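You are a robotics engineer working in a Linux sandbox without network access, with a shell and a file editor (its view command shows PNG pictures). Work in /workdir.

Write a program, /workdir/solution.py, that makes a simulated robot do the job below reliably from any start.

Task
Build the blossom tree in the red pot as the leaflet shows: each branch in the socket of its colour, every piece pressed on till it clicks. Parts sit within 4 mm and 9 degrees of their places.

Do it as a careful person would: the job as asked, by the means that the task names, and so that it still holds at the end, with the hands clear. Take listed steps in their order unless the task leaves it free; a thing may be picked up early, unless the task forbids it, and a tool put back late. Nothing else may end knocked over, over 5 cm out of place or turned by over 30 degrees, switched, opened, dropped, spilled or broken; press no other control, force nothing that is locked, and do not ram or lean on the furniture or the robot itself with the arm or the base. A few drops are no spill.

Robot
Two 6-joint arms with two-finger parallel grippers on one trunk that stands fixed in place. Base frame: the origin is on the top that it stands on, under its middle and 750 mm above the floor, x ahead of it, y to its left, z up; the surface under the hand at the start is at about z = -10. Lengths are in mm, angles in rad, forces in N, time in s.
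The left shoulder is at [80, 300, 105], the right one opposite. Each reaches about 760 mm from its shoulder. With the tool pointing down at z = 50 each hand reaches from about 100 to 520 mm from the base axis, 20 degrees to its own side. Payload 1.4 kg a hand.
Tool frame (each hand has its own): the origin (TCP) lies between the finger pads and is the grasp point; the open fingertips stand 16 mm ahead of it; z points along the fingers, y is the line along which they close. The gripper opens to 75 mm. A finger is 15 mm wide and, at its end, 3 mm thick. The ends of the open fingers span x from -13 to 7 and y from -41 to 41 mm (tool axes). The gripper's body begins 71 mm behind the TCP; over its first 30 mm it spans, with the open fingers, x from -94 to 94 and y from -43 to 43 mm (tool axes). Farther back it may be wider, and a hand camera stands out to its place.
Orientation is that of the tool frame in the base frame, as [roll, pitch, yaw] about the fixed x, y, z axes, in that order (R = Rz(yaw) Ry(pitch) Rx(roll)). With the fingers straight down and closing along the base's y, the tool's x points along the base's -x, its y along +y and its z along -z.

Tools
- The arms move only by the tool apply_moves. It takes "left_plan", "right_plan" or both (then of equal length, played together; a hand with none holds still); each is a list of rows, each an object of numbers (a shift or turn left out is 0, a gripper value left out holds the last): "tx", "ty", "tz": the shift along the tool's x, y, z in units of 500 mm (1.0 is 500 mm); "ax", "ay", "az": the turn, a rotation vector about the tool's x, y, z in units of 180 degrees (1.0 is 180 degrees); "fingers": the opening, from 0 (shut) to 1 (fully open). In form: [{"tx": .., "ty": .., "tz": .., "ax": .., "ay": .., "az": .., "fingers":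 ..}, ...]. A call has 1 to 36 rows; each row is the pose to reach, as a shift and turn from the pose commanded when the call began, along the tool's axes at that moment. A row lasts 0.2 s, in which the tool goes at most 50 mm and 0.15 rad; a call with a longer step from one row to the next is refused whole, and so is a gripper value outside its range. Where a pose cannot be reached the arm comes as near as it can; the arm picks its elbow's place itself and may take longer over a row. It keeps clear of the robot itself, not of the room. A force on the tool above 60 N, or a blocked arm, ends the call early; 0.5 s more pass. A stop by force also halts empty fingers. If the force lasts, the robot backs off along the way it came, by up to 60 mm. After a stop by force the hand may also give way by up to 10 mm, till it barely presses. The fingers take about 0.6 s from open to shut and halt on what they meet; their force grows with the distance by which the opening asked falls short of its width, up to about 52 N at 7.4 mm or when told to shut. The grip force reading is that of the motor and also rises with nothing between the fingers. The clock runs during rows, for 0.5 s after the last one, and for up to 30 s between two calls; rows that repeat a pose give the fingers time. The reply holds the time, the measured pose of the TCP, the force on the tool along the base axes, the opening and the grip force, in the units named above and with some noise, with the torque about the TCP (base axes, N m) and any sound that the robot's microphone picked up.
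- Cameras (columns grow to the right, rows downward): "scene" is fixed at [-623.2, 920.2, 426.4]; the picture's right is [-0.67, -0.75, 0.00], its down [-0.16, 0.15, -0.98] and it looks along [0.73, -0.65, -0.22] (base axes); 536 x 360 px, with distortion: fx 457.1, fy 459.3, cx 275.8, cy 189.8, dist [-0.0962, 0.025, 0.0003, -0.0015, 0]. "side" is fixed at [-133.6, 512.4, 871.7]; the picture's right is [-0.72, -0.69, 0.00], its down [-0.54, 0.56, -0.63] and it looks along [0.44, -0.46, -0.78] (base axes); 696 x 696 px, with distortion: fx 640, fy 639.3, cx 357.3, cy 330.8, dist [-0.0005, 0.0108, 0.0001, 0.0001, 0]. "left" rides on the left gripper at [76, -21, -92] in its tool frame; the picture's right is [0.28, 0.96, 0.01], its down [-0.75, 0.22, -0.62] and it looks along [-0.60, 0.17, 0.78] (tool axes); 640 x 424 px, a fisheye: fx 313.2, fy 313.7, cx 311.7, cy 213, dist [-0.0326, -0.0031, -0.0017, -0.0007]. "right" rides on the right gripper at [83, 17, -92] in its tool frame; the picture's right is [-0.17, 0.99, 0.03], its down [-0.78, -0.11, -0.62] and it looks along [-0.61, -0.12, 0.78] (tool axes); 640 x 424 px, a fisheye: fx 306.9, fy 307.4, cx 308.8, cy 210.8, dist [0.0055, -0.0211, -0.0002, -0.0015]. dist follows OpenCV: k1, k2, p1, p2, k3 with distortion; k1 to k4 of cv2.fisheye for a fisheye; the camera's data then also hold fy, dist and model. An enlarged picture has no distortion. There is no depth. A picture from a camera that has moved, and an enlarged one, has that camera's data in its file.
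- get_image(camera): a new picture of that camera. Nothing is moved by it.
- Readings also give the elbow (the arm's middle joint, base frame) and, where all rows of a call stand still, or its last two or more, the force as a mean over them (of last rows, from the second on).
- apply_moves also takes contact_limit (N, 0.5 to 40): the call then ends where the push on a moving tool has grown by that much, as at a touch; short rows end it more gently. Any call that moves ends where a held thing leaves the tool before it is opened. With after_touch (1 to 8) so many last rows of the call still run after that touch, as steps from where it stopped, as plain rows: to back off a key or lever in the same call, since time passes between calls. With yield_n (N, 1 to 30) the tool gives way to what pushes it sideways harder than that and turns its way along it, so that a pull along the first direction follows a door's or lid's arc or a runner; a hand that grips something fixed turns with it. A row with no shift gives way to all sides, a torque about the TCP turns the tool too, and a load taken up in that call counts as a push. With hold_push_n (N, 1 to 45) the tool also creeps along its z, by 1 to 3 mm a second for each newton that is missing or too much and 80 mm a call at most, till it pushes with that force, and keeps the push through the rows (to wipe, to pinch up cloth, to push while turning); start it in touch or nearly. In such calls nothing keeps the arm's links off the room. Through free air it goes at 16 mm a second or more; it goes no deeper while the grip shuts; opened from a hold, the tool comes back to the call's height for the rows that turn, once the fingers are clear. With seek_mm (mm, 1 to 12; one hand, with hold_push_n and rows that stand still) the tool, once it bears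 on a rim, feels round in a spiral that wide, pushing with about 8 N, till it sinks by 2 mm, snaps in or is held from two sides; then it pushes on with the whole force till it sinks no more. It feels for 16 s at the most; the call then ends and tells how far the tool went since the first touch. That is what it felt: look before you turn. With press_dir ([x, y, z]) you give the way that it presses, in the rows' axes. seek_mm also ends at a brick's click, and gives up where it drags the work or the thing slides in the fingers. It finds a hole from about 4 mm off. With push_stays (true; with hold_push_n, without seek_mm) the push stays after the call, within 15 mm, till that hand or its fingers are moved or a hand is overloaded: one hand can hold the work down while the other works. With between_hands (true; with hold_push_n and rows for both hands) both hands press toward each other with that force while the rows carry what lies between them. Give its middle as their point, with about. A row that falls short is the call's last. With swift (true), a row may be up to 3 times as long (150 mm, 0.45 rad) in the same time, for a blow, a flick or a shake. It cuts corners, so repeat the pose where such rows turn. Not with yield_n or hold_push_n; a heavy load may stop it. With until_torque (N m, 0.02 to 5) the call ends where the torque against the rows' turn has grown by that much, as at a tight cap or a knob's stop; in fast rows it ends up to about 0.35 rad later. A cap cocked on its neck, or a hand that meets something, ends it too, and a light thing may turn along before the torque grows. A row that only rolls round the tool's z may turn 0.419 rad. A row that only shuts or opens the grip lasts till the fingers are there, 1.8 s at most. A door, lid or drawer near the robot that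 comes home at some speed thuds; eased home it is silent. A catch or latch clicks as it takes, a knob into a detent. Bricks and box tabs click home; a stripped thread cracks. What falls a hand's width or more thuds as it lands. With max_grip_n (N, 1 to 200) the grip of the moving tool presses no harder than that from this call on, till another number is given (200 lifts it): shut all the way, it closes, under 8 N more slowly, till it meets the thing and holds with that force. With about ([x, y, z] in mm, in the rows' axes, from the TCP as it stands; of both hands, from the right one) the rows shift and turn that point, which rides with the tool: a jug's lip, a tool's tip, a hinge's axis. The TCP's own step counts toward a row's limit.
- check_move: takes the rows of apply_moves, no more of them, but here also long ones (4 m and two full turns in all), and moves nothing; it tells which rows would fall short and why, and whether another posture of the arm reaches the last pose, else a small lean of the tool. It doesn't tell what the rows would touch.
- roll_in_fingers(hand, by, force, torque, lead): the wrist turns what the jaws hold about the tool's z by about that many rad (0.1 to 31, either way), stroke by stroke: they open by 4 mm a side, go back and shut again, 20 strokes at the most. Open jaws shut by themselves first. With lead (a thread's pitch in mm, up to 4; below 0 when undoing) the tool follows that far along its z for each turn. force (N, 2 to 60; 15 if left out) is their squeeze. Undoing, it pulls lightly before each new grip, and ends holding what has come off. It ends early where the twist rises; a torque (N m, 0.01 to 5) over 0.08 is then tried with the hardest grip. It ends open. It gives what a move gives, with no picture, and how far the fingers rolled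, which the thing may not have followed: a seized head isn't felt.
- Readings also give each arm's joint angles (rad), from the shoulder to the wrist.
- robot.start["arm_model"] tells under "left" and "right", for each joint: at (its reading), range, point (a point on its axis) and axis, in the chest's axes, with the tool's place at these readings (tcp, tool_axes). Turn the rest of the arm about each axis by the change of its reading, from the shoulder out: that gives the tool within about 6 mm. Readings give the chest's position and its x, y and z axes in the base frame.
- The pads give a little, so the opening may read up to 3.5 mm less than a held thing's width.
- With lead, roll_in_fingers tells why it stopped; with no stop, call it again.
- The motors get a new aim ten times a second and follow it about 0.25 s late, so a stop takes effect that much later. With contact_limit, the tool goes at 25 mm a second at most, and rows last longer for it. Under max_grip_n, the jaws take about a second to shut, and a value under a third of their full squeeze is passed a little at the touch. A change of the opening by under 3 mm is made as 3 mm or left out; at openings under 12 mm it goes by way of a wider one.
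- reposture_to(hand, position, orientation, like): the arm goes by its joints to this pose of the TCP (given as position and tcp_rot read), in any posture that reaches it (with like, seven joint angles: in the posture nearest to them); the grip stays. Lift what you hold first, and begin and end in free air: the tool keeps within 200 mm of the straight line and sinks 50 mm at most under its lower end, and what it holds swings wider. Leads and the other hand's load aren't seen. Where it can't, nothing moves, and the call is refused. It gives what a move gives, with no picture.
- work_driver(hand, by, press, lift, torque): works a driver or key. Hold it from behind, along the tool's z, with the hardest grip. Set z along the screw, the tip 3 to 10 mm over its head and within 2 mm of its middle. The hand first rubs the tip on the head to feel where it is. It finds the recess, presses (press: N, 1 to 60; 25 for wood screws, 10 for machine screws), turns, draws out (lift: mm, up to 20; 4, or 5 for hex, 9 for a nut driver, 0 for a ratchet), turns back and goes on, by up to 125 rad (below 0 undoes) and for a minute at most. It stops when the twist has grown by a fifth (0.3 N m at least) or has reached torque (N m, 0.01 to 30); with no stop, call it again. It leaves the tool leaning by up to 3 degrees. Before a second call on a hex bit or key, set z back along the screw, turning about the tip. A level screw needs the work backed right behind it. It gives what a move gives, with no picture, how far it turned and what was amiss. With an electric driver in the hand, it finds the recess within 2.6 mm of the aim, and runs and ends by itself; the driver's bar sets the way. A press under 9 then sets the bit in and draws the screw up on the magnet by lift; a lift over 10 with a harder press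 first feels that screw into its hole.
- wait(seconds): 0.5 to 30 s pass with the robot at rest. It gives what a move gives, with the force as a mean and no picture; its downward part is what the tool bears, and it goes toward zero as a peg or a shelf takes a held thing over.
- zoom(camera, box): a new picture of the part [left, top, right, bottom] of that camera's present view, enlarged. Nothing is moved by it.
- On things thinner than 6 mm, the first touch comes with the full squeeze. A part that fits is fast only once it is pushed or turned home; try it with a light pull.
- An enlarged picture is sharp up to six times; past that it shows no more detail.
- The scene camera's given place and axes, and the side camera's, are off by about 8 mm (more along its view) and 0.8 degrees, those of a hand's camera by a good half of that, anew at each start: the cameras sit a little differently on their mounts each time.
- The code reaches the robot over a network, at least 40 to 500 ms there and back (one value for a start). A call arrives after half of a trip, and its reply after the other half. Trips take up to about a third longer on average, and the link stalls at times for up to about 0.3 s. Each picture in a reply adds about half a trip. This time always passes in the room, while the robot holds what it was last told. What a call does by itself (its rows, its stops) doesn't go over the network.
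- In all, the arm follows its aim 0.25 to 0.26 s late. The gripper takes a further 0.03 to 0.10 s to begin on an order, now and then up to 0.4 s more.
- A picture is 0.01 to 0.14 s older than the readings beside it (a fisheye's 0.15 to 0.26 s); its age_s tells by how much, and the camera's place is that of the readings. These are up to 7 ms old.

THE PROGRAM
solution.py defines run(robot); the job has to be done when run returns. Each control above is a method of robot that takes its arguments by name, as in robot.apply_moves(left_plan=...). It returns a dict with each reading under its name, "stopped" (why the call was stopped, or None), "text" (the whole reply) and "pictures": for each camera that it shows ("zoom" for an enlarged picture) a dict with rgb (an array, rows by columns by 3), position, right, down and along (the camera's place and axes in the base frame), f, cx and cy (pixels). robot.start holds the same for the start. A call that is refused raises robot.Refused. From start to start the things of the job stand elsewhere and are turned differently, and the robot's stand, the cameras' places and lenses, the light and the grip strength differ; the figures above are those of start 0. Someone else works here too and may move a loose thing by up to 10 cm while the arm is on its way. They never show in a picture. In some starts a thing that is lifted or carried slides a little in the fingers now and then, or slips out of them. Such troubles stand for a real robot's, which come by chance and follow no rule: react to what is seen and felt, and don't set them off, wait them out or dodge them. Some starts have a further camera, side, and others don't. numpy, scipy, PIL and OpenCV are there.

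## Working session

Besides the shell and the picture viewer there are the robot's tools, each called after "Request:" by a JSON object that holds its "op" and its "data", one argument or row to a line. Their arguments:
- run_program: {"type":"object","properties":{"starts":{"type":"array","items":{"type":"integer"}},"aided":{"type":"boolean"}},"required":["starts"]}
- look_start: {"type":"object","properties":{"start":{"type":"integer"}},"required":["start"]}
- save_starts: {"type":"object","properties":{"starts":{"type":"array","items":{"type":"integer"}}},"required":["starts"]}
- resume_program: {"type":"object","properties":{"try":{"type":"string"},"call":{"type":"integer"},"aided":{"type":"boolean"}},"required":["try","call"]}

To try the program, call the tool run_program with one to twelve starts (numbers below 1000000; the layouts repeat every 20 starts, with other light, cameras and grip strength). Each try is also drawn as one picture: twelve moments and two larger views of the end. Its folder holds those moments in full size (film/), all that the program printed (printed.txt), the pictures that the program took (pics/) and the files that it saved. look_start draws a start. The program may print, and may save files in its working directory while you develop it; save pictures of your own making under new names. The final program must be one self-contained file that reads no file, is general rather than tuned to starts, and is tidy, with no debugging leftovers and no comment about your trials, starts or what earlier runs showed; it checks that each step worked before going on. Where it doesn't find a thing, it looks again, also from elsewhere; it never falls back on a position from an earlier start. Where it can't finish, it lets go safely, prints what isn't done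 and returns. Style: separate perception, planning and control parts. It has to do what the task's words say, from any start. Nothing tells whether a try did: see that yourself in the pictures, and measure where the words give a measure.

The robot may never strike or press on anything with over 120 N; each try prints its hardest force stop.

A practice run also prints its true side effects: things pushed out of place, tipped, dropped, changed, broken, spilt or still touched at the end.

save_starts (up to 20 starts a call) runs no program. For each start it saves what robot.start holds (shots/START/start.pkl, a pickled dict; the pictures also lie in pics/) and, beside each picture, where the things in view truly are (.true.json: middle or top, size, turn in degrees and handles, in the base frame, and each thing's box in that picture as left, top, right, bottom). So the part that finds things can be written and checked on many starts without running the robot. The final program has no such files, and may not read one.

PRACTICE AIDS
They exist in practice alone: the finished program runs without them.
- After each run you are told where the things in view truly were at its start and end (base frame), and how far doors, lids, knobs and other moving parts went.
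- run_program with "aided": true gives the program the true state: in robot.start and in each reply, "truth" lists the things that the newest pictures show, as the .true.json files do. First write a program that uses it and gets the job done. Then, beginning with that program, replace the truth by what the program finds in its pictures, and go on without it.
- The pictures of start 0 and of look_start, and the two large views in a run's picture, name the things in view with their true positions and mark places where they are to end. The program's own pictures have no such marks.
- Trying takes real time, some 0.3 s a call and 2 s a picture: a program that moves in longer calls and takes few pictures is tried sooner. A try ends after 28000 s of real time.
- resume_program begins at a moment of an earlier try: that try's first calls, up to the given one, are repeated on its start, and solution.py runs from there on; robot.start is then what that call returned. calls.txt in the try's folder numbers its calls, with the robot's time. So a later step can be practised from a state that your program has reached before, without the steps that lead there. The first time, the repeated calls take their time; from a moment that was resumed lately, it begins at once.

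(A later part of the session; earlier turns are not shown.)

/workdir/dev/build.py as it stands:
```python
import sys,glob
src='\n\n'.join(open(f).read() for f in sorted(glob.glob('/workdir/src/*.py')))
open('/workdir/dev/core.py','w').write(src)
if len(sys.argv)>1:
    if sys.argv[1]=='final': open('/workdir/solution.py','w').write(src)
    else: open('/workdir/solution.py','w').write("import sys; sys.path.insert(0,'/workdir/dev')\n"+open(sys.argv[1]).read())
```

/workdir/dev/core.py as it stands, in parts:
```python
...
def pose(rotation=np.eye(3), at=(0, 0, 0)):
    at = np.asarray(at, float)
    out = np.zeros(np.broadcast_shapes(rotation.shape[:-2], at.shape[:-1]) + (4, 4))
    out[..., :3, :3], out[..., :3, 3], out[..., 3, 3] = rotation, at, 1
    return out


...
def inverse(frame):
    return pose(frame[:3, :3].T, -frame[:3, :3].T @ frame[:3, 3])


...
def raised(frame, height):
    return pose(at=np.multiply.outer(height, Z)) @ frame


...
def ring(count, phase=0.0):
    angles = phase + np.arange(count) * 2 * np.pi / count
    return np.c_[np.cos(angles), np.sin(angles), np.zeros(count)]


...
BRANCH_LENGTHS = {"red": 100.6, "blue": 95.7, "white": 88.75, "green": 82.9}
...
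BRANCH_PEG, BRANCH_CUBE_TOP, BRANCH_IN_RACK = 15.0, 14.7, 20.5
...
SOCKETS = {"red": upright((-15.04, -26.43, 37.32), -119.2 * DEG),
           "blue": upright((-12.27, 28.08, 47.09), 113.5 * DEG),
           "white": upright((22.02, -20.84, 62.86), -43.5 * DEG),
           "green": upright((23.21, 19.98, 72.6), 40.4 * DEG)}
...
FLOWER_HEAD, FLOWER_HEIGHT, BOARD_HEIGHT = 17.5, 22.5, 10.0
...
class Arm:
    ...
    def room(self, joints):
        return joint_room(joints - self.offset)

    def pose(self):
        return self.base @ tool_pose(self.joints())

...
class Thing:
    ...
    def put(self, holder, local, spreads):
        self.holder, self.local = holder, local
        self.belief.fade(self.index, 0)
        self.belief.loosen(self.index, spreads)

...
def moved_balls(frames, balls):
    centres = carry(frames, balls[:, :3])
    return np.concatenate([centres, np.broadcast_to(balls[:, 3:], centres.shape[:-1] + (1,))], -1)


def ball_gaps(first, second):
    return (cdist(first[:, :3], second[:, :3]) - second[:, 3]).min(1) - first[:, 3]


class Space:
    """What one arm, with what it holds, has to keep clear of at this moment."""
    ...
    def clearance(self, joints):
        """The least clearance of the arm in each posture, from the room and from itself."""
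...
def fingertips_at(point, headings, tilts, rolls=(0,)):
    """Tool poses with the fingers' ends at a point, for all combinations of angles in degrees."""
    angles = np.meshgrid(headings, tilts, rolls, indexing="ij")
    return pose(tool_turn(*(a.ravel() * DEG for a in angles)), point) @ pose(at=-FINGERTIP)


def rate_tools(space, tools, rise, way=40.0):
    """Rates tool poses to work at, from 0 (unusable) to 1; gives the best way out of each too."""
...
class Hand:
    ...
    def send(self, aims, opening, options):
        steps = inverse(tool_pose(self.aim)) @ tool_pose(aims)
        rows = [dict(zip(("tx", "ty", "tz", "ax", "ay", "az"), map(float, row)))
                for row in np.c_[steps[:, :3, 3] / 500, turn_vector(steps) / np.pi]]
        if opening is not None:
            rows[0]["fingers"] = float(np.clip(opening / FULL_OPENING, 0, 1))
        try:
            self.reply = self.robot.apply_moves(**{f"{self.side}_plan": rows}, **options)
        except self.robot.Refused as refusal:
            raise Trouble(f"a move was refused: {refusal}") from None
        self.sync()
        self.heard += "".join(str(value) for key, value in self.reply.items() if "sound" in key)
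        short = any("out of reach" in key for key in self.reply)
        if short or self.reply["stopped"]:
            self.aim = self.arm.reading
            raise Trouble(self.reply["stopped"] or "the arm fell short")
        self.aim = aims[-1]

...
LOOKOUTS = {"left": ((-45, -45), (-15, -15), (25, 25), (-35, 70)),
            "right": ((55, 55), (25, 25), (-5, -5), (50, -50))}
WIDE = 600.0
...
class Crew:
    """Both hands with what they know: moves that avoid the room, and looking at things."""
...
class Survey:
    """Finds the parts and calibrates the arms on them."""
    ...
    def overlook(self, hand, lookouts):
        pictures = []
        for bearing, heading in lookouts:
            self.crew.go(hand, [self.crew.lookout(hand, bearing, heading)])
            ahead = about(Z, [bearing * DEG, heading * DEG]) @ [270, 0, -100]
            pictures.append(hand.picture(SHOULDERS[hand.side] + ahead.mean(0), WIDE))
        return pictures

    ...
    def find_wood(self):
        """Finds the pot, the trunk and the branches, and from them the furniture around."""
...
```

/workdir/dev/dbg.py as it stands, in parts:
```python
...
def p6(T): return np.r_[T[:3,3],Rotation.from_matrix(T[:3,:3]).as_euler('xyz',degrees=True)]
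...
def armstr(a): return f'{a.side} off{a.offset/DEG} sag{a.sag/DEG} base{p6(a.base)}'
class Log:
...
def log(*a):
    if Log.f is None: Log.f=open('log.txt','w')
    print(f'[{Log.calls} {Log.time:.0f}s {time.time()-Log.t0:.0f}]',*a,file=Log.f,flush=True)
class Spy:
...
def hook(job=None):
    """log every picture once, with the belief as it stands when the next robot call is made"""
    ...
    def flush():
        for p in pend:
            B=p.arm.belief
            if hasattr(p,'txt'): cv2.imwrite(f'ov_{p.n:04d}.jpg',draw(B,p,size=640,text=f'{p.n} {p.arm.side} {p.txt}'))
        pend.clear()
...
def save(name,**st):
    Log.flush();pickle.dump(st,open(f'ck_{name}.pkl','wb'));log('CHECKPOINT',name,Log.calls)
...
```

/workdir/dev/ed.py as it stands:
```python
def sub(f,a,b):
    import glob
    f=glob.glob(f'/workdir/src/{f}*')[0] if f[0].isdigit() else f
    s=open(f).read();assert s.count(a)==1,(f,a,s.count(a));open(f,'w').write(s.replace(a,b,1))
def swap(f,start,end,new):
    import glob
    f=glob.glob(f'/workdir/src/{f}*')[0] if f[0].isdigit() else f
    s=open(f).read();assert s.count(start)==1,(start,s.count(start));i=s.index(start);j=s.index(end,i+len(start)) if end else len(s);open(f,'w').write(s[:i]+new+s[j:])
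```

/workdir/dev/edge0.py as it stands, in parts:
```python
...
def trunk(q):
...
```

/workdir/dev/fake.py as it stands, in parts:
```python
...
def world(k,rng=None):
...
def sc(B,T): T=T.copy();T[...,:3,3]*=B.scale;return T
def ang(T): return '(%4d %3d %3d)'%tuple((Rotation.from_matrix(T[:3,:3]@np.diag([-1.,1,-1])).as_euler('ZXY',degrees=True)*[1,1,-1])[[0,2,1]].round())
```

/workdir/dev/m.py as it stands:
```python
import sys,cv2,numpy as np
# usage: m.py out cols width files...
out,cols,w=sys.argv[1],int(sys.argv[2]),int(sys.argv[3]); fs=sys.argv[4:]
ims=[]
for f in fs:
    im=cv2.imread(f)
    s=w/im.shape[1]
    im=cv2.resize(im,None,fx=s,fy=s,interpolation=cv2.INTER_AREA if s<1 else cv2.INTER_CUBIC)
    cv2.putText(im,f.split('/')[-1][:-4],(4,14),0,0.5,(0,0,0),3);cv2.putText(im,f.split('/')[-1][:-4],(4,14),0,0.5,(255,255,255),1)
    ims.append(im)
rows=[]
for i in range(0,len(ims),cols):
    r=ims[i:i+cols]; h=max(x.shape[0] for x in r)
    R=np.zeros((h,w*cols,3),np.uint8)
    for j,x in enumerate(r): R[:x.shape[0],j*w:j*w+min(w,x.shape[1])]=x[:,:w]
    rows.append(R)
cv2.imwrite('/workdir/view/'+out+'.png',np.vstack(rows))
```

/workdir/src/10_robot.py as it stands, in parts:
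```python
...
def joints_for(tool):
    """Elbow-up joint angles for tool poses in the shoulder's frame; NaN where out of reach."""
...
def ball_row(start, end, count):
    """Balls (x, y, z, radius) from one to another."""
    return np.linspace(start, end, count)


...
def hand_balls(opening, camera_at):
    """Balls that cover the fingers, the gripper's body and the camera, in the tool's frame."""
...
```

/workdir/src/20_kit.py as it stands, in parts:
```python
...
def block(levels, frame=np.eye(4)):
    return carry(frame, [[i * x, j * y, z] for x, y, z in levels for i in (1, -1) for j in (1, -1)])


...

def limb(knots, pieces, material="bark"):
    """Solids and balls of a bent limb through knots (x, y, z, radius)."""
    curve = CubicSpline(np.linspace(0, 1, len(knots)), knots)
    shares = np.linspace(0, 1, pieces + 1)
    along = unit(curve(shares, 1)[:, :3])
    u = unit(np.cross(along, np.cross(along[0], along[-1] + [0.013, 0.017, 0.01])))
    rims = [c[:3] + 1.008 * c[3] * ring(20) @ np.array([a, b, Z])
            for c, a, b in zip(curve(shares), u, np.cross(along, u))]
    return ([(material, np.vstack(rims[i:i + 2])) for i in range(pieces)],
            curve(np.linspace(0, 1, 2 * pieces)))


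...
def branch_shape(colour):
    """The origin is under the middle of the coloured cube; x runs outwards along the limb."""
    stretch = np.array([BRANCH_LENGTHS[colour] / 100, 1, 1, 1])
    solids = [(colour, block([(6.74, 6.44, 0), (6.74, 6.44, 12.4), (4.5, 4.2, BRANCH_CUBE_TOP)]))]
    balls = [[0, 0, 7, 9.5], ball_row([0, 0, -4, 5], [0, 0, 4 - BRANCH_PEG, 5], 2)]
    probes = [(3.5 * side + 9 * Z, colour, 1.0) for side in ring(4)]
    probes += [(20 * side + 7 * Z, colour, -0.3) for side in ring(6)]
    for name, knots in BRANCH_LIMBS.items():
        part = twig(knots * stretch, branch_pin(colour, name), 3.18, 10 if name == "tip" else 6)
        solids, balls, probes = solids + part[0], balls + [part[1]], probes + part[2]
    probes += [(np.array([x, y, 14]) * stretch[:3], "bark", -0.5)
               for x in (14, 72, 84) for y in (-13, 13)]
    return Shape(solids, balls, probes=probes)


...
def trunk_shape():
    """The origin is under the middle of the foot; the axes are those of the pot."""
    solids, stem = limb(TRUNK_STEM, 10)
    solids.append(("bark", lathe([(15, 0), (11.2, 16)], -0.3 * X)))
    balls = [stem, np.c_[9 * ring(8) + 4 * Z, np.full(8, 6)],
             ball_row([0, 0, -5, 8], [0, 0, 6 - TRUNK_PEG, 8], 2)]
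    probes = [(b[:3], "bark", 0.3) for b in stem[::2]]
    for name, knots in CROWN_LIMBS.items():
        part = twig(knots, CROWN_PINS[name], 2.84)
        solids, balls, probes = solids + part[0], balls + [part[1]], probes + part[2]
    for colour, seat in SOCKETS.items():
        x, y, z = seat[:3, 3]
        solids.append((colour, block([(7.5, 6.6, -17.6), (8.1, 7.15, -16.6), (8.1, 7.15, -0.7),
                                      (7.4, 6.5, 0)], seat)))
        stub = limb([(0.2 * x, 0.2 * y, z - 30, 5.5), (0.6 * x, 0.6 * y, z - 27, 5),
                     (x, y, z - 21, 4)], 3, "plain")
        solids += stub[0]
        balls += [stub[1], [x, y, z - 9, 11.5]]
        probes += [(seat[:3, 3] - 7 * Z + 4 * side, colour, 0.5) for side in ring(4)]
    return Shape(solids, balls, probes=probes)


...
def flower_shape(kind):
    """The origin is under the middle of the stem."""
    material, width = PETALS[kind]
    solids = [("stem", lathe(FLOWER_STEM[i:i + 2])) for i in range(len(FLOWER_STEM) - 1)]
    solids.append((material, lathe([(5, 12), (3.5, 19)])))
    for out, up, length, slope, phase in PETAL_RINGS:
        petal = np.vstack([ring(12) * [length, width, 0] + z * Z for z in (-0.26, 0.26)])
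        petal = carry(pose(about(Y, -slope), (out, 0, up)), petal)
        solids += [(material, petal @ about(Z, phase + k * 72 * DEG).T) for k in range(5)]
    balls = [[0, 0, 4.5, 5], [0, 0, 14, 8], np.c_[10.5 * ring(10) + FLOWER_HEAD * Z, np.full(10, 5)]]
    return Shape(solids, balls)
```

View /workdir/view/a.png

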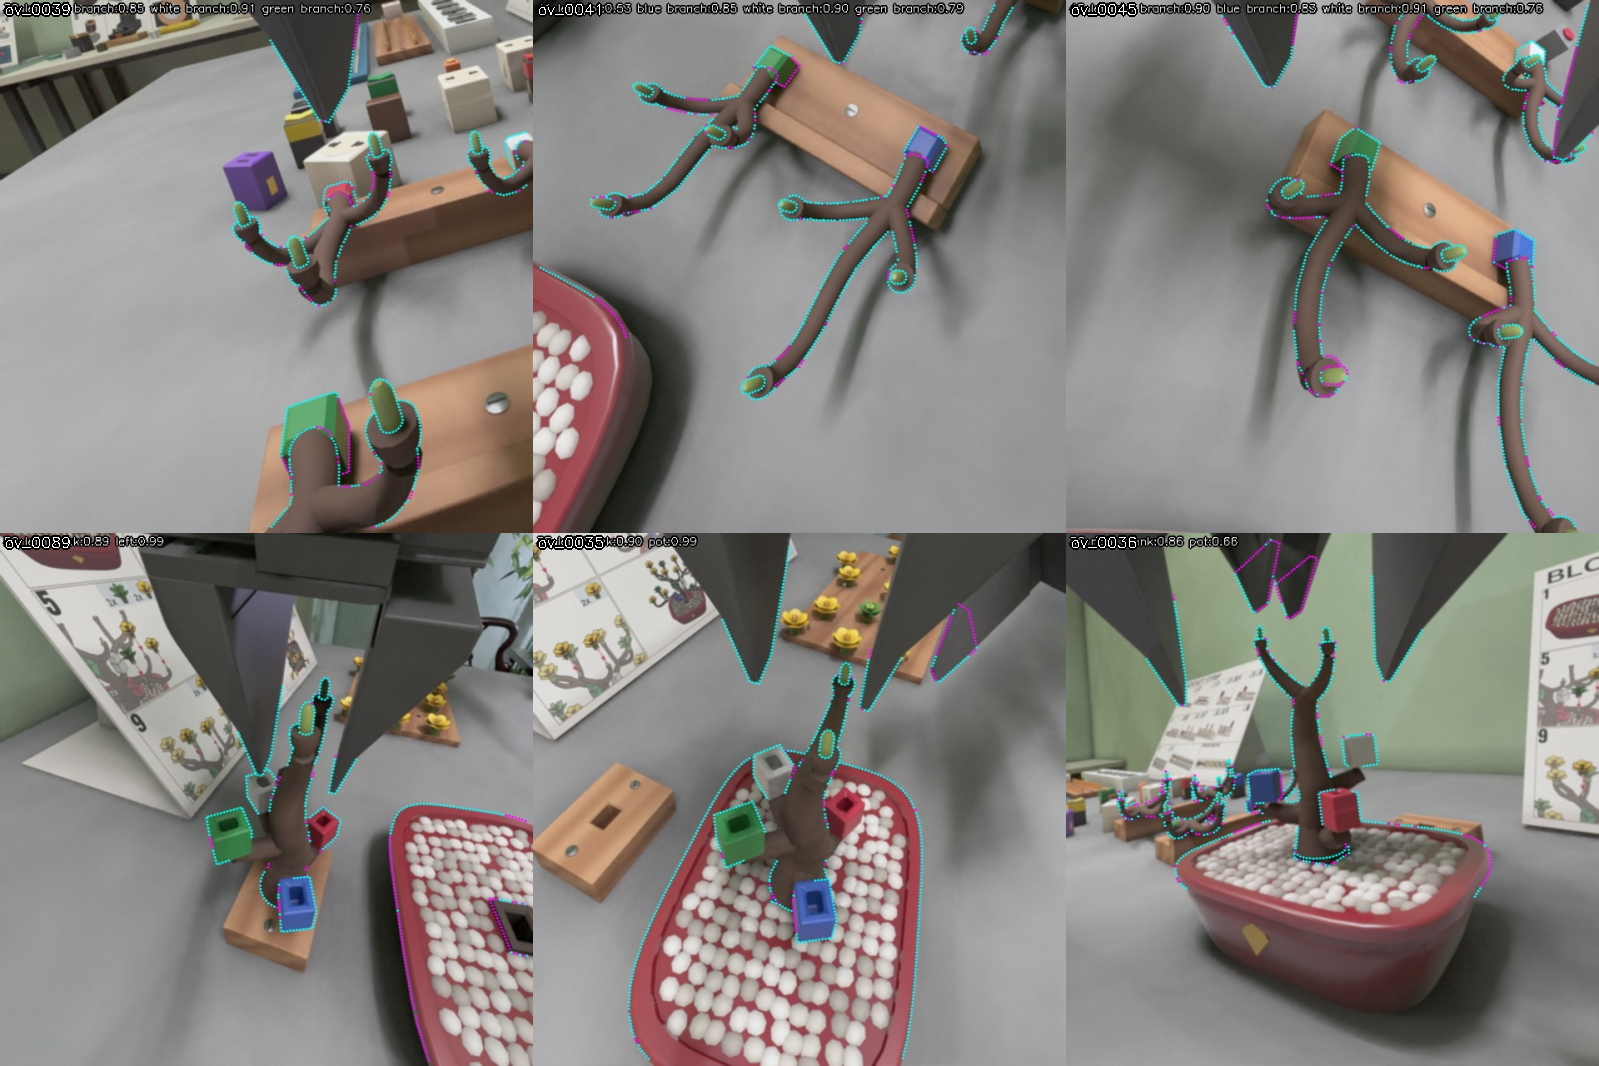

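```bash
cd /workdir/dev; python3 - <<'E'
from ed import *
sub('20','''    balls = [[0, 0, 7, 9.5], ball_row([0, 0, -4, 5], [0, 0, 4 - BRANCH_PEG, 5], 2)]
''','''    balls = [balls_at(block([(3.4, 3.1, 3.3), (3.4, 3.1, 10.5)]), 4),
             ball_row([0, 0, -4, 4], [0, 0, 4 - BRANCH_PEG, 4], 2)]
''')
sub('20','''        balls += [stub[1], [x, y, z - 9, 11.5]]
''','''        balls += [stub[1], balls_at(block([(4.1, 3.2, -4.2), (4.1, 3.2, -13.4)], seat), 4.8)]
''')
sub('20','''def limb(knots''','''def balls_at(centres, radius):
    return np.c_[centres, np.full(len(centres), radius)]


def limb(knots''')
sub('20','np.c_[9 * ring(8) + 4 * Z, np.full(8, 6)]','balls_at(9 * ring(8) + 4 * Z, 6)')
sub('20','np.c_[10.5 * ring(10) + FLOWER_HEAD * Z, np.full(10, 5)]','balls_at(10.5 * ring(10) + FLOWER_HEAD * Z, 5)')
sub('50','''        self.heard += "".join(str(value) for key, value in self.reply.items() if "sound" in key)
''','''        self.heard += str(self.reply.get("heard") or "")
''')
E
python3 build.py
cat > g2.py <<'E'
from fake import *
import sys
for k in range(0,20,int(sys.argv[1])):
    t0=time.time();B,pot,trunk,br,fl=world(k);L,R=B.arms;s=B.scale
    trunk.put(pot,np.eye(4),np.zeros(6))
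    def cl(sp,T,rise):
        q=L.joints_for(T);q2=L.joints_for(raised(T,rise));rm=np.minimum(L.room(q),L.room(q2));g=np.full(len(T),-9.);ok=rm>.05
        if ok.any(): g[ok]=np.minimum(sp.clearance(q[ok]),sp.clearance(q2[ok]) if sp.up else 99)
        return g,rm
    for c in ('red','blue','white','green'):
        th=br[c];o=f'{k:2d} {c:5s} ';home=th.local;ln=BRANCH_LENGTHS[c]
        for name,pts,op,rolls in (('cube',[(0,0,3),(2,0,3),(2,0,6)],21,(0,)),('root',[(15,1.7,5)],20,(-40,-20,0,20,40)),('mid',[(.6*ln,-3.3,6),(.68*ln,-3.3,6)],20,(-30,-15,0,15,30))):
            G=np.concatenate([fingertips_at(s*np.array(p),(0,180),range(-40,51,5),rolls) for p in pts])
            th.put(None,home,np.zeros(6));sp=Space(B,L,op);sp.up=0;a,ra=cl(sp,th.pose()@G,22)
            th.put(trunk,sc(B,SOCKETS[c]),np.zeros(6));sp=Space(B,L,op);sp.up=0;b,rb=cl(sp,th.pose()@G,20)
            sp=Space(B,L,op-8,ignore=[th]);sp.up=1;b2,_=cl(sp,th.pose()@G,20)
            r=np.minimum(np.minimum(a,b)*1.5,b2)*np.tanh(np.maximum(0,np.minimum(ra,rb))/.17)+.01*b2;i=r.argmax()
            o+=f'{name} %4.1f %4.1f %4.1f r%.2f %.2f %s | '%(a[i],b[i],b2[i],ra[i],rb[i],ang(G[i]))
        print(o)
E
python3 g2.py 3
```

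```text
 0 red   cube -9.0 -4.2 -4.3 r-0.27 0.27 (   0  25   0) | root -9.0 -6.6  4.2 r-0.01 0.64 (   0   0  20) | mid  4.4  4.4 12.5 r0.28 0.24 (   0   0   0) | 
 0 blue  cube -5.9 -9.0 -9.0 r0.44 -0.01 (   0 -30   0) | root -9.0 -5.1  9.4 r-0.02 0.65 ( 180  50   0) | mid  4.3  4.3 30.5 r0.18 0.41 ( 180  25   0) | 
 0 white cube  0.1  0.1  4.2 r0.12 0.18 (   0   5   0) | root -9.0 -5.7  4.8 r-0.04 0.16 (   0  10 -20) | mid  3.6  3.6 27.5 r0.24 0.20 (   0  10   0) | 
 0 green cube -0.1  2.4  3.6 r0.46 0.17 (   0  10   0) | root -9.0 -8.4  5.8 r-0.06 0.27 (   0 -30 -40) | mid  1.5  1.5 12.3 r0.46 0.31 (   0  25   0) | 
 3 red   cube -9.0 -4.4 -4.4 r-0.30 0.47 (   0  25   0) | root -9.0 -7.1  3.9 r-0.05 0.52 (   0   0  20) | mid  4.1  4.1 12.5 r0.26 0.18 (   0   0   0) | 
 3 blue  cube -9.0 -7.9  2.8 r-0.01 0.46 ( 180  50   0) | root -9.0 -10.6  7.1 r-0.10 0.56 ( 180  45 -20) | mid  3.1  3.1 21.2 r0.23 0.42 ( 180  20   0) | 
 3 white cube  0.0  0.1  3.5 r0.11 0.19 (   0   5   0) | root -9.0 -5.5  4.6 r-0.02 0.37 (   0  10 -20) | mid  3.7  3.7 28.3 r0.23 0.23 (   0  10   0) | 
 3 green cube -2.0 -9.0 -9.0 r0.12 -0.01 (   0  30   0) | root -9.0 -7.5  6.2 r-0.06 0.53 (   0 -40 -40) | mid  3.0  3.0 34.0 r0.46 0.12 (   0  10   0) | 
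 6 red   cube -9.0 -3.7 -4.8 r-0.10 0.25 (   0  25   0) | root -9.0 -0.3  2.1 r-0.02 0.73 (   0  10  40) | mid  4.4  4.4 13.3 r0.43 0.10 (   0   0   0) | 
 6 blue  cube -9.0 -7.2  2.9 r-0.01 0.73 ( 180  50   0) | root -9.0 -5.4  9.6 r-0.05 0.71 ( 180  50   0) | mid  3.8  3.8 23.4 r0.20 0.41 ( 180  20   0) | 
 6 white cube -9.0 -7.9 -5.6 r-0.02 0.67 (   0  30   0) | root -9.0 -5.4  5.1 r-0.19 0.06 (   0  10 -20) | mid  2.6  2.6 20.5 r0.30 0.14 (   0  15   0) | 
 6 green cube -38.9 -9.0 -9.0 r0.31 -0.37 (   0 -40   0) | root -9.0 -6.1  6.7 r-0.24 0.16 (   0 -40 -40) | mid  1.6  1.6  9.0 r0.49 0.15 (   0  25   0) | 
 9 red   cube -9.0 -2.2 -0.2 r-0.05 0.26 (   0   0   0) | root -9.0 -1.5  5.7 r-0.06 0.29 (   0   5   0) | mid  4.3  4.3 12.4 r0.19 0.22 (   0   0   0) | 
 9 blue  cube -7.6 -9.0 -9.0 r0.42 -0.39 (   0 -40   0) | root -9.0 -5.4  9.1 r-0.00 0.47 ( 180  50   0) | mid  4.5  4.5 29.6 r0.21 0.46 ( 180  25   0) | 
 9 white cube  0.0  0.0  3.7 r0.06 0.21 (   0   5   0) | root -9.0  0.5  5.1 r-0.00 0.41 (   0  15   0) | mid  3.7  3.7 28.0 r0.18 0.25 (   0  10   0) | 
 9 green cube -9.0 -7.6 -5.9 r-0.05 0.08 (   0  35   0) | root -9.0 -7.1  6.3 r-0.01 0.34 (   0 -40 -40) | mid  1.2  1.2 15.6 r0.39 0.20 (   0  25   0) | 
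12 red   cube -9.0 -2.6  3.4 r-0.04 0.24 (   0  -5   0) | root -9.0 -2.3  6.3 r-0.05 0.26 (   0   0   0) | mid  4.4  4.4 12.5 r0.16 0.26 (   0   0   0) | 
12 blue  cube -7.0 -9.0 -9.0 r0.52 -0.03 (   0 -20   0) | root -9.0 -12.0  7.5 r-0.06 0.26 ( 180  45 -20) | mid  4.3  4.3 30.5 r0.19 0.25 ( 180  25   0) | 
12 white cube -9.0 -1.0 -0.1 r-0.02 0.32 (   0  10   0) | root -9.0  1.6  5.3 r-0.04 0.41 (   0  15   0) | mid  3.6  3.6 27.5 r0.16 0.30 (   0  10   0) | 
12 green cube -9.0 -8.4 -5.5 r-0.11 0.18 (   0  35   0) | root -9.0 -2.8  3.6 r-0.01 0.64 (   0   0 -40) | mid  0.5  1.4  5.7 r0.42 0.09 ( 180   0   0) | 
15 red   cube -9.0 -3.9  3.1 r-0.03 0.22 (   0  -5   0) | root -9.0 -2.8  6.1 r-0.04 0.24 (   0   0   0) | mid  4.4  4.4 12.4 r0.17 0.23 (   0   0   0) | 
15 blue  cube -8.0 -9.0 -9.0 r0.43 -0.02 (   0 -35   0) | root -9.0 -5.2  5.3 r-0.27 0.13 ( 180  45 -40) | mid  4.5  4.5 29.7 r0.17 0.30 ( 180  25   0) | 
15 white cube -9.0 -1.4 -0.1 r-0.02 0.29 (   0  10   0) | root -9.0  0.7  5.1 r-0.03 0.39 (   0  15   0) | mid  3.6  3.6 27.9 r0.16 0.27 (   0  10   0) | 
15 green cube -9.0 -7.7 -5.7 r-0.11 0.11 (   0  35   0) | root -9.0 -6.9  6.4 r-0.00 0.11 (   0 -40 -40) | mid  1.2  1.2  6.2 r0.38 0.09 ( 180   0   0) | 
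18 red   cube -9.0 -3.8  5.5 r-0.06 0.20 (   0 -10   0) | root -9.0 -2.3  6.3 r-0.06 0.23 (   0  -5   0) | mid  2.5  2.5 24.2 r0.15 0.21 (   0  -5   0) | 
18 blue  cube -7.7 -9.0 -9.0 r0.51 -0.07 (   0 -25   0) | root -9.0 -2.4  4.8 r-0.00 0.07 ( 180  40 -40) | mid  4.6  4.6 29.3 r0.22 0.26 ( 180  25   0) | 
18 white cube -9.0  0.1  3.5 r-0.02 0.24 (   0   5   0) | root -9.0 -1.2  5.3 r-0.03 0.32 (   0  10   0) | mid  3.7  3.7 28.3 r0.10 0.31 (   0  10   0) | 
18 green cube -9.0 -8.8 -5.8 r-0.11 0.14 (   0  30   0) | root -9.0 -3.3  3.3 r-0.00 0.62 (   0   0 -40) | mid  1.1  1.1 17.0 r0.29 0.24 (   0  25   0) | 
```

```bash
cd /workdir/dev; cat > g2.py <<'E'
from fake import *
import sys
for k in range(0,20,int(sys.argv[1])):
    t0=time.time();B,pot,trunk,br,fl=world(k);L,R=B.arms;s=B.scale
    trunk.put(pot,np.eye(4),np.zeros(6));o=f'{k:2d} '
    for c in ('red','blue','white','green'):
        th=br[c];ln=BRANCH_LENGTHS[c]
        G=np.concatenate([fingertips_at(s*np.array((f*ln,-3.4,13.4)),(0,180),range(-15,41,5),(-8,0,8)) for f in (.6,.65,.7)])@pose(at=7*Z)
        a,_=rate_tools(Space(B,L,17),th.pose()@G,22);G=G[a>0];a=a[a>0]
        tip=moved_balls(np.linalg.inv(G),s*th.shape.balls[th.shape.balls[:,2]>25]);hb=hand_balls(8.4*s,L.mount[:3,3])
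        cl=np.array([ball_gaps(t,hb).min() for t in tip]);G=G[cl>1];a=a[cl>1]
        th.put(trunk,sc(B,SOCKETS[c]),np.zeros(6));b,_=rate_tools(Space(B,L,17),th.pose()@G,20)
        if len(a): i=(a*b).argmax();o+='%.2f %.2f %s '%(a[i],b[i],ang(G[i]))
        else: o+='NONE '
        P=fingertips_at(s*(BRANCH_CUBE_TOP+2)*Z,range(0,360,15),(0,10,20,30),(-15,0,15))
        for A in (L,R):
            p,_=rate_tools(Space(B,A,0),raised(th.pose()@P,6),10);i=(p*(-P[:,2,2])).argmax();o+='%.1f '%p[i]
        o+='| '
    print(o,'%.0f'%(time.time()-t0))
E
python3 g2.py 1
```

```text
 0 0.38 0.27 ( 180  10   0) 0.7 0.6 | 0.37 0.36 ( 180  10   0) 0.2 0.1 | 0.24 0.29 (   0  15   0) 1.0 0.9 | 0.20 0.20 (   0  35   0) 0.9 0.8 |  1
 1 0.38 0.26 ( 180  10   0) 0.7 0.6 | 0.36 0.35 ( 180  10   0) 0.2 0.1 | 0.28 0.28 (   0  15   0) 1.0 0.9 | 0.01 0.00 ( 180   0   0) 0.9 0.8 |  2
 2 0.31 0.14 (   0   5   0) 0.6 0.6 | 0.35 0.39 ( 180  20   0) 0.1 0.0 | 0.13 0.23 (   0  20   0) 1.0 0.8 | 0.21 0.14 ( 180   0   0) 0.9 0.8 |  2
 3 0.32 0.06 (   0   5   0) 0.7 0.6 | 0.36 0.39 ( 180  20   0) 0.1 0.0 | 0.17 0.21 (   0  15   0) 1.0 0.8 | 0.23 0.13 ( 180   0   0) 0.9 0.8 |  2
 4 0.37 0.08 (   0   5   0) 0.7 0.6 | 0.34 0.40 ( 180  20   0) 0.1 0.1 | 0.18 0.22 (   0  20   0) 1.0 0.8 | 0.02 0.00 (   0  15   0) 0.9 0.9 |  1
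 5 0.33 0.15 (   0   5   0) 0.7 0.7 | 0.28 0.34 ( 180  10   0) 0.1 0.1 | 0.26 0.27 (   0  15   0) 1.0 0.9 | 0.17 0.01 (   0  35   0) 0.9 0.9 |  2
 6 0.33 0.11 (   0   5   0) 0.7 0.7 | 0.34 0.34 ( 180  10   0) 0.1 0.1 | 0.27 0.19 (   0  15   0) 1.0 0.9 | 0.27 0.22 (   0  30   0) 0.9 0.9 |  1
 7 0.31 0.23 (   0   5   0) 0.7 0.7 | 0.33 0.32 ( 180  10   0) 0.1 0.0 | 0.23 0.25 (   0  20   0) 1.0 0.9 | 0.27 0.14 (   0  35   0) 0.9 0.8 |  1
 8 0.11 0.00 ( 180   0   0) 0.6 0.6 | 0.38 0.37 ( 180  20   0) 0.1 0.0 | 0.07 0.20 (   0  15   0) 1.0 0.8 | 0.22 0.13 ( 180   0   0) 0.8 0.3 |  1
 9 0.23 0.03 (   0   5   0) 0.7 0.6 | 0.38 0.38 ( 180  15   0) 0.1 0.1 | 0.15 0.24 (   0  15   0) 1.0 0.8 | 0.24 0.15 ( 180   0   0) 0.9 0.7 |  1
10 0.28 0.13 (   0   5   0) 0.7 0.7 | 0.35 0.34 ( 180  10   0) 0.1 0.1 | 0.22 0.26 (   0  15   0) 1.0 0.8 | 0.17 0.11 (   0  25   0) 0.9 0.8 |  1
11 0.22 0.20 (   0   0  -8) 0.7 0.7 | 0.33 0.00 (   0   0  -8) 0.1 0.0 | 0.12 0.25 (   0  10   0) 1.0 0.8 | 0.27 0.16 (   0  15   0) 0.9 0.7 |  1
12 0.30 0.25 (   0   0  -8) 0.7 0.6 | 0.37 0.33 ( 180  10   0) 0.2 0.0 | 0.15 0.30 (   0  15   0) 1.0 0.8 | 0.16 0.09 ( 180   0   0) 0.9 0.7 |  1
13 0.12 0.11 (   0   5   0) 0.6 0.6 | 0.35 0.35 ( 180  15   0) 0.1 0.0 | 0.09 0.20 (   0  15   0) 1.0 0.7 | 0.22 0.14 ( 180   0   0) 0.9 0.7 |  1
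14 0.28 0.05 (   0   5   0) 0.7 0.6 | 0.37 0.36 ( 180  10   0) 0.2 0.2 | 0.23 0.29 (   0  15   0) 1.0 0.8 | 0.21 0.17 (   0  30   0) 0.9 0.8 |  1
15 0.32 0.21 (   0   0  -8) 0.7 0.6 | 0.37 0.35 ( 180  15   0) 0.1 0.0 | 0.13 0.25 (   0  15   0) 1.0 0.8 | 0.16 0.17 (   0  35   0) 0.8 0.7 |  1
16 0.30 0.21 (   0   0  -8) 0.7 0.6 | 0.37 0.37 ( 180  20   0) 0.1 0.0 | 0.10 0.23 (   0  15   0) 1.0 0.8 | 0.14 0.18 (   0  35   0) 0.8 0.7 |  1
17 0.25 0.19 (   0   0  -8) 0.7 0.6 | 0.37 0.36 ( 180  15   0) 0.2 0.0 | 0.10 0.18 (   0  10   0) 1.0 0.8 | 0.25 0.15 ( 180   0   0) 0.9 0.7 |  1
18 0.12 0.00 ( 180   0   0) 0.7 0.6 | 0.38 0.36 ( 180  20   0) 0.1 0.0 | 0.07 0.16 (   0  10   0) 1.0 0.8 | 0.22 0.13 ( 180   0   0) 0.8 0.3 |  1
19 0.41 0.27 ( 180  20   0) 0.6 0.6 | 0.38 0.42 ( 180  30   0) 0.1 0.0 | 0.14 0.22 (   0  20   0) 1.0 0.9 | 0.17 0.18 (   0  35   0) 0.9 0.8 |  1
```

```bash
cd /workdir/dev; rm -f ../view/a.png; grep -h "^\S* \S* \S* \(pot\|trunk\) \[" ../runs/01[345]_start*/log.txt | cut -c1-170; ls ../runs/014_start18 ../runs/013_start7 | grep ov_ | tr '\n' ' '; python3 m.py a 4 400 ../runs/015_start0/ov_006[3579].jpg $(ls ../runs/013_start7/ov_*.jpg | tail -4)
```

```text
[57 115s 92] pot [281.96 131.17  35.6   -0.1    0.38  12.22] 43.01058954015544 [-128.84   -5.74   20.02   -0.1     0.53    7.62]
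[57 115s 92] trunk [409.97 147.24  15.92   0.02  -0.15   4.6 ] 23.496110666889024 [0. 0. 0. 0. 0. 0.]
[63 111s 93] pot [262.73  41.43  42.63   0.08   0.09 -11.18] 43.03687677408503 [-136.52  -26.61   21.07    0.1     0.22   -1.31]
[63 111s 93] trunk [401.84  44.23  21.87  -0.02  -0.13  -9.87] 23.48522320703947 [0. 0. 0. 0. 0. 0.]
[86 182s 154] pot [327.6  -98.75  34.21  -0.12  -0.06   7.67] 43.181761561468285 [-104.28 -294.03   20.15   -0.29   -0.07   -3.98]
[86 182s 154] trunk [370.38 210.34  14.95   0.17  -0.01  11.64] 23.290464921609477 [0. 0. 0. 0. 0. 0.]
[61 126s 105] pot [274.7  136.8   36.23  -0.13   0.07  12.11] 43.01667910932871 [-128.52   -5.55   19.56   -0.03    0.1     7.86]
[61 126s 105] trunk [402.48 151.82  16.78  -0.09  -0.05   4.25] 23.644193427628426 [0. 0. 0. 0. 0. 0.]
ov_0005.jpg ov_0007.jpg ov_0009.jpg ov_0012.jpg ov_0014.jpg ov_0016.jpg ov_0018.jpg ov_0020.jpg ov_0022.jpg ov_0024.jpg ov_0026.jpg ov_0028.jpg ov_0030.jpg ov_0033.jpg ov_0036.jpg ov_0039.jpg ov_0041.jpg ov_0043.jpg ov_0045.jpg ov_0047.jpg ov_0050.jpg ov_0052.jpg ov_0054.jpg ov_0056.jpg ov_0058.jpg ov_0059.jpg ov_0061.jpg ov_0063.jpg ov_0065.jpg ov_0067.jpg ov_0004.jpg ov_0006.jpg ov_0008.jpg ov_0010.jpg ov_0012.jpg ov_0014.jpg ov_0016.jpg ov_0018.jpg ov_0020.jpg ov_0022.jpg ov_0025.jpg ov_0027.jpg ov_0029.jpg ov_0032.jpg ov_0034.jpg ov_0036.jpg ov_0038.jpg ov_0040.jpg ov_0042.jpg ov_0044.jpg ov_0046.jpg ov_0048.jpg ov_0050.jpg ov_0052.jpg ov_0054.jpg ov_0056.jpg ov_0058.jpg ov_0060.jpg ov_0062.jpg ov_0064.jpg ov_0066.jpg ov_0068.jpg ov_0070.jpg ov_0072.jpg ov_0075.jpg ov_0077.jpg ov_0079.jpg ov_0081.jpg ov_0083.jpg ov_0085.jpg ov_0088.jpg ov_0090.jpg ov_0092.jpg ov_0094.jpg 
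```

View /workdir/view/a.png

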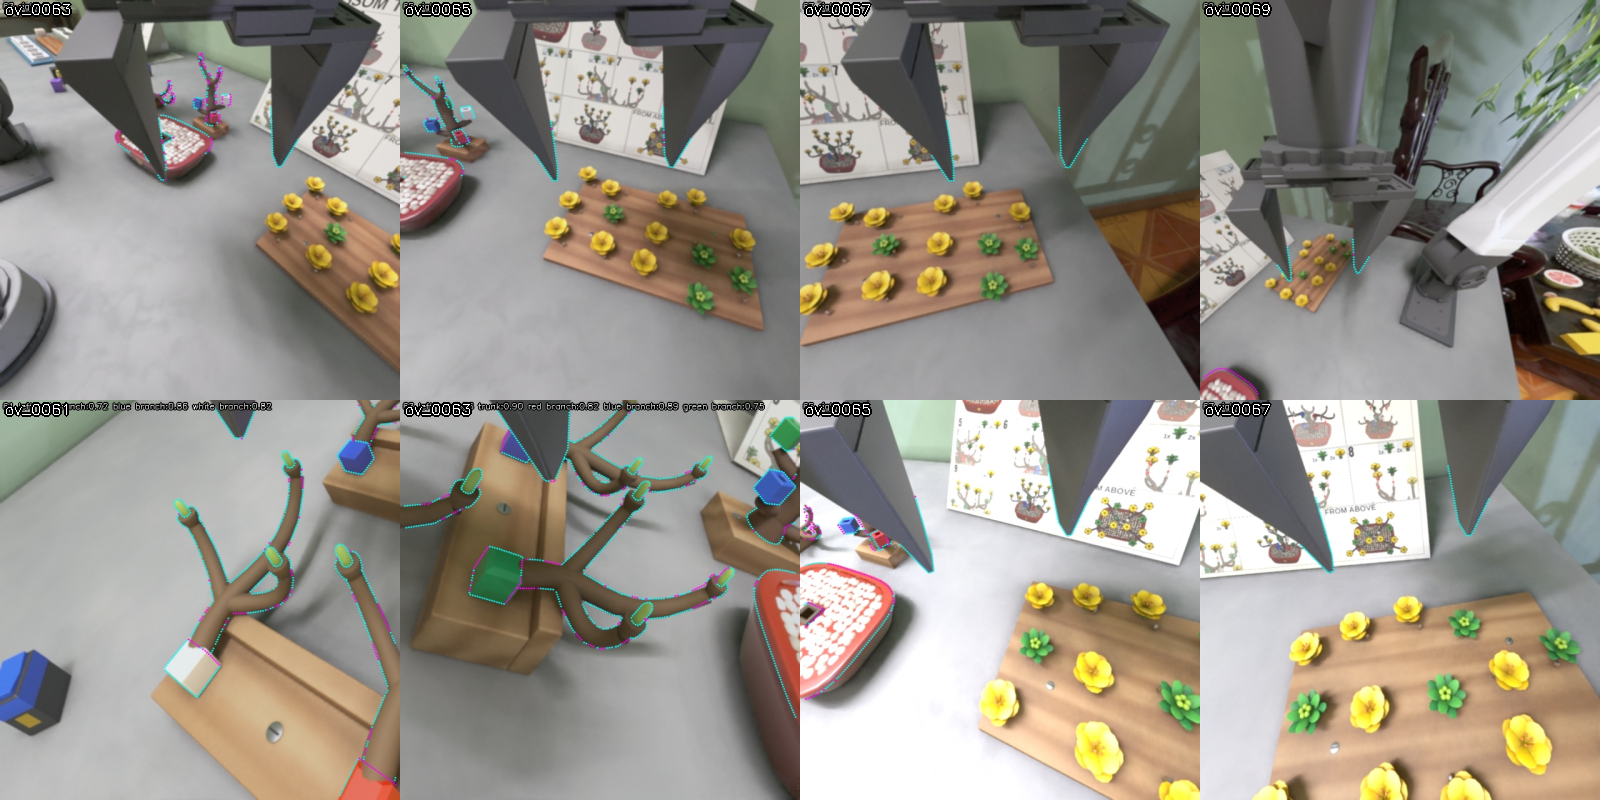

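```bash
cd /workdir/dev; python3 - <<'E'
from ed import *
sub('60','"right": ((55, 55), (25, 25), (-5, -5), (50, -50))}','"right": ((55, 55), (25, 25), (-10, -10))}')
E
cat > e1.py <<'E'
from dbg import *
def run(robot):
    hook();crew=Crew(Spy(robot));S=Survey(crew);B=crew.belief
    try:
        pot,trunk,br=S.find_wood()
    except Trouble as t: print(t);Log.flush();return
    for a in B.arms: log(armstr(a),a.gains)
    for t in B.things: log('THING',t.name,p6(t.pose()),(t.pose()[2,3]-B.table)/B.scale,p6(inverse(trunk.pose())@t.pose()))
    S.overlook(crew.right,LOOKOUTS['right']);
    save('wood',crew=crew,pot=pot,trunk=trunk,br=br)
E
python3 build.py e1.py
```

```text
(no output)
```

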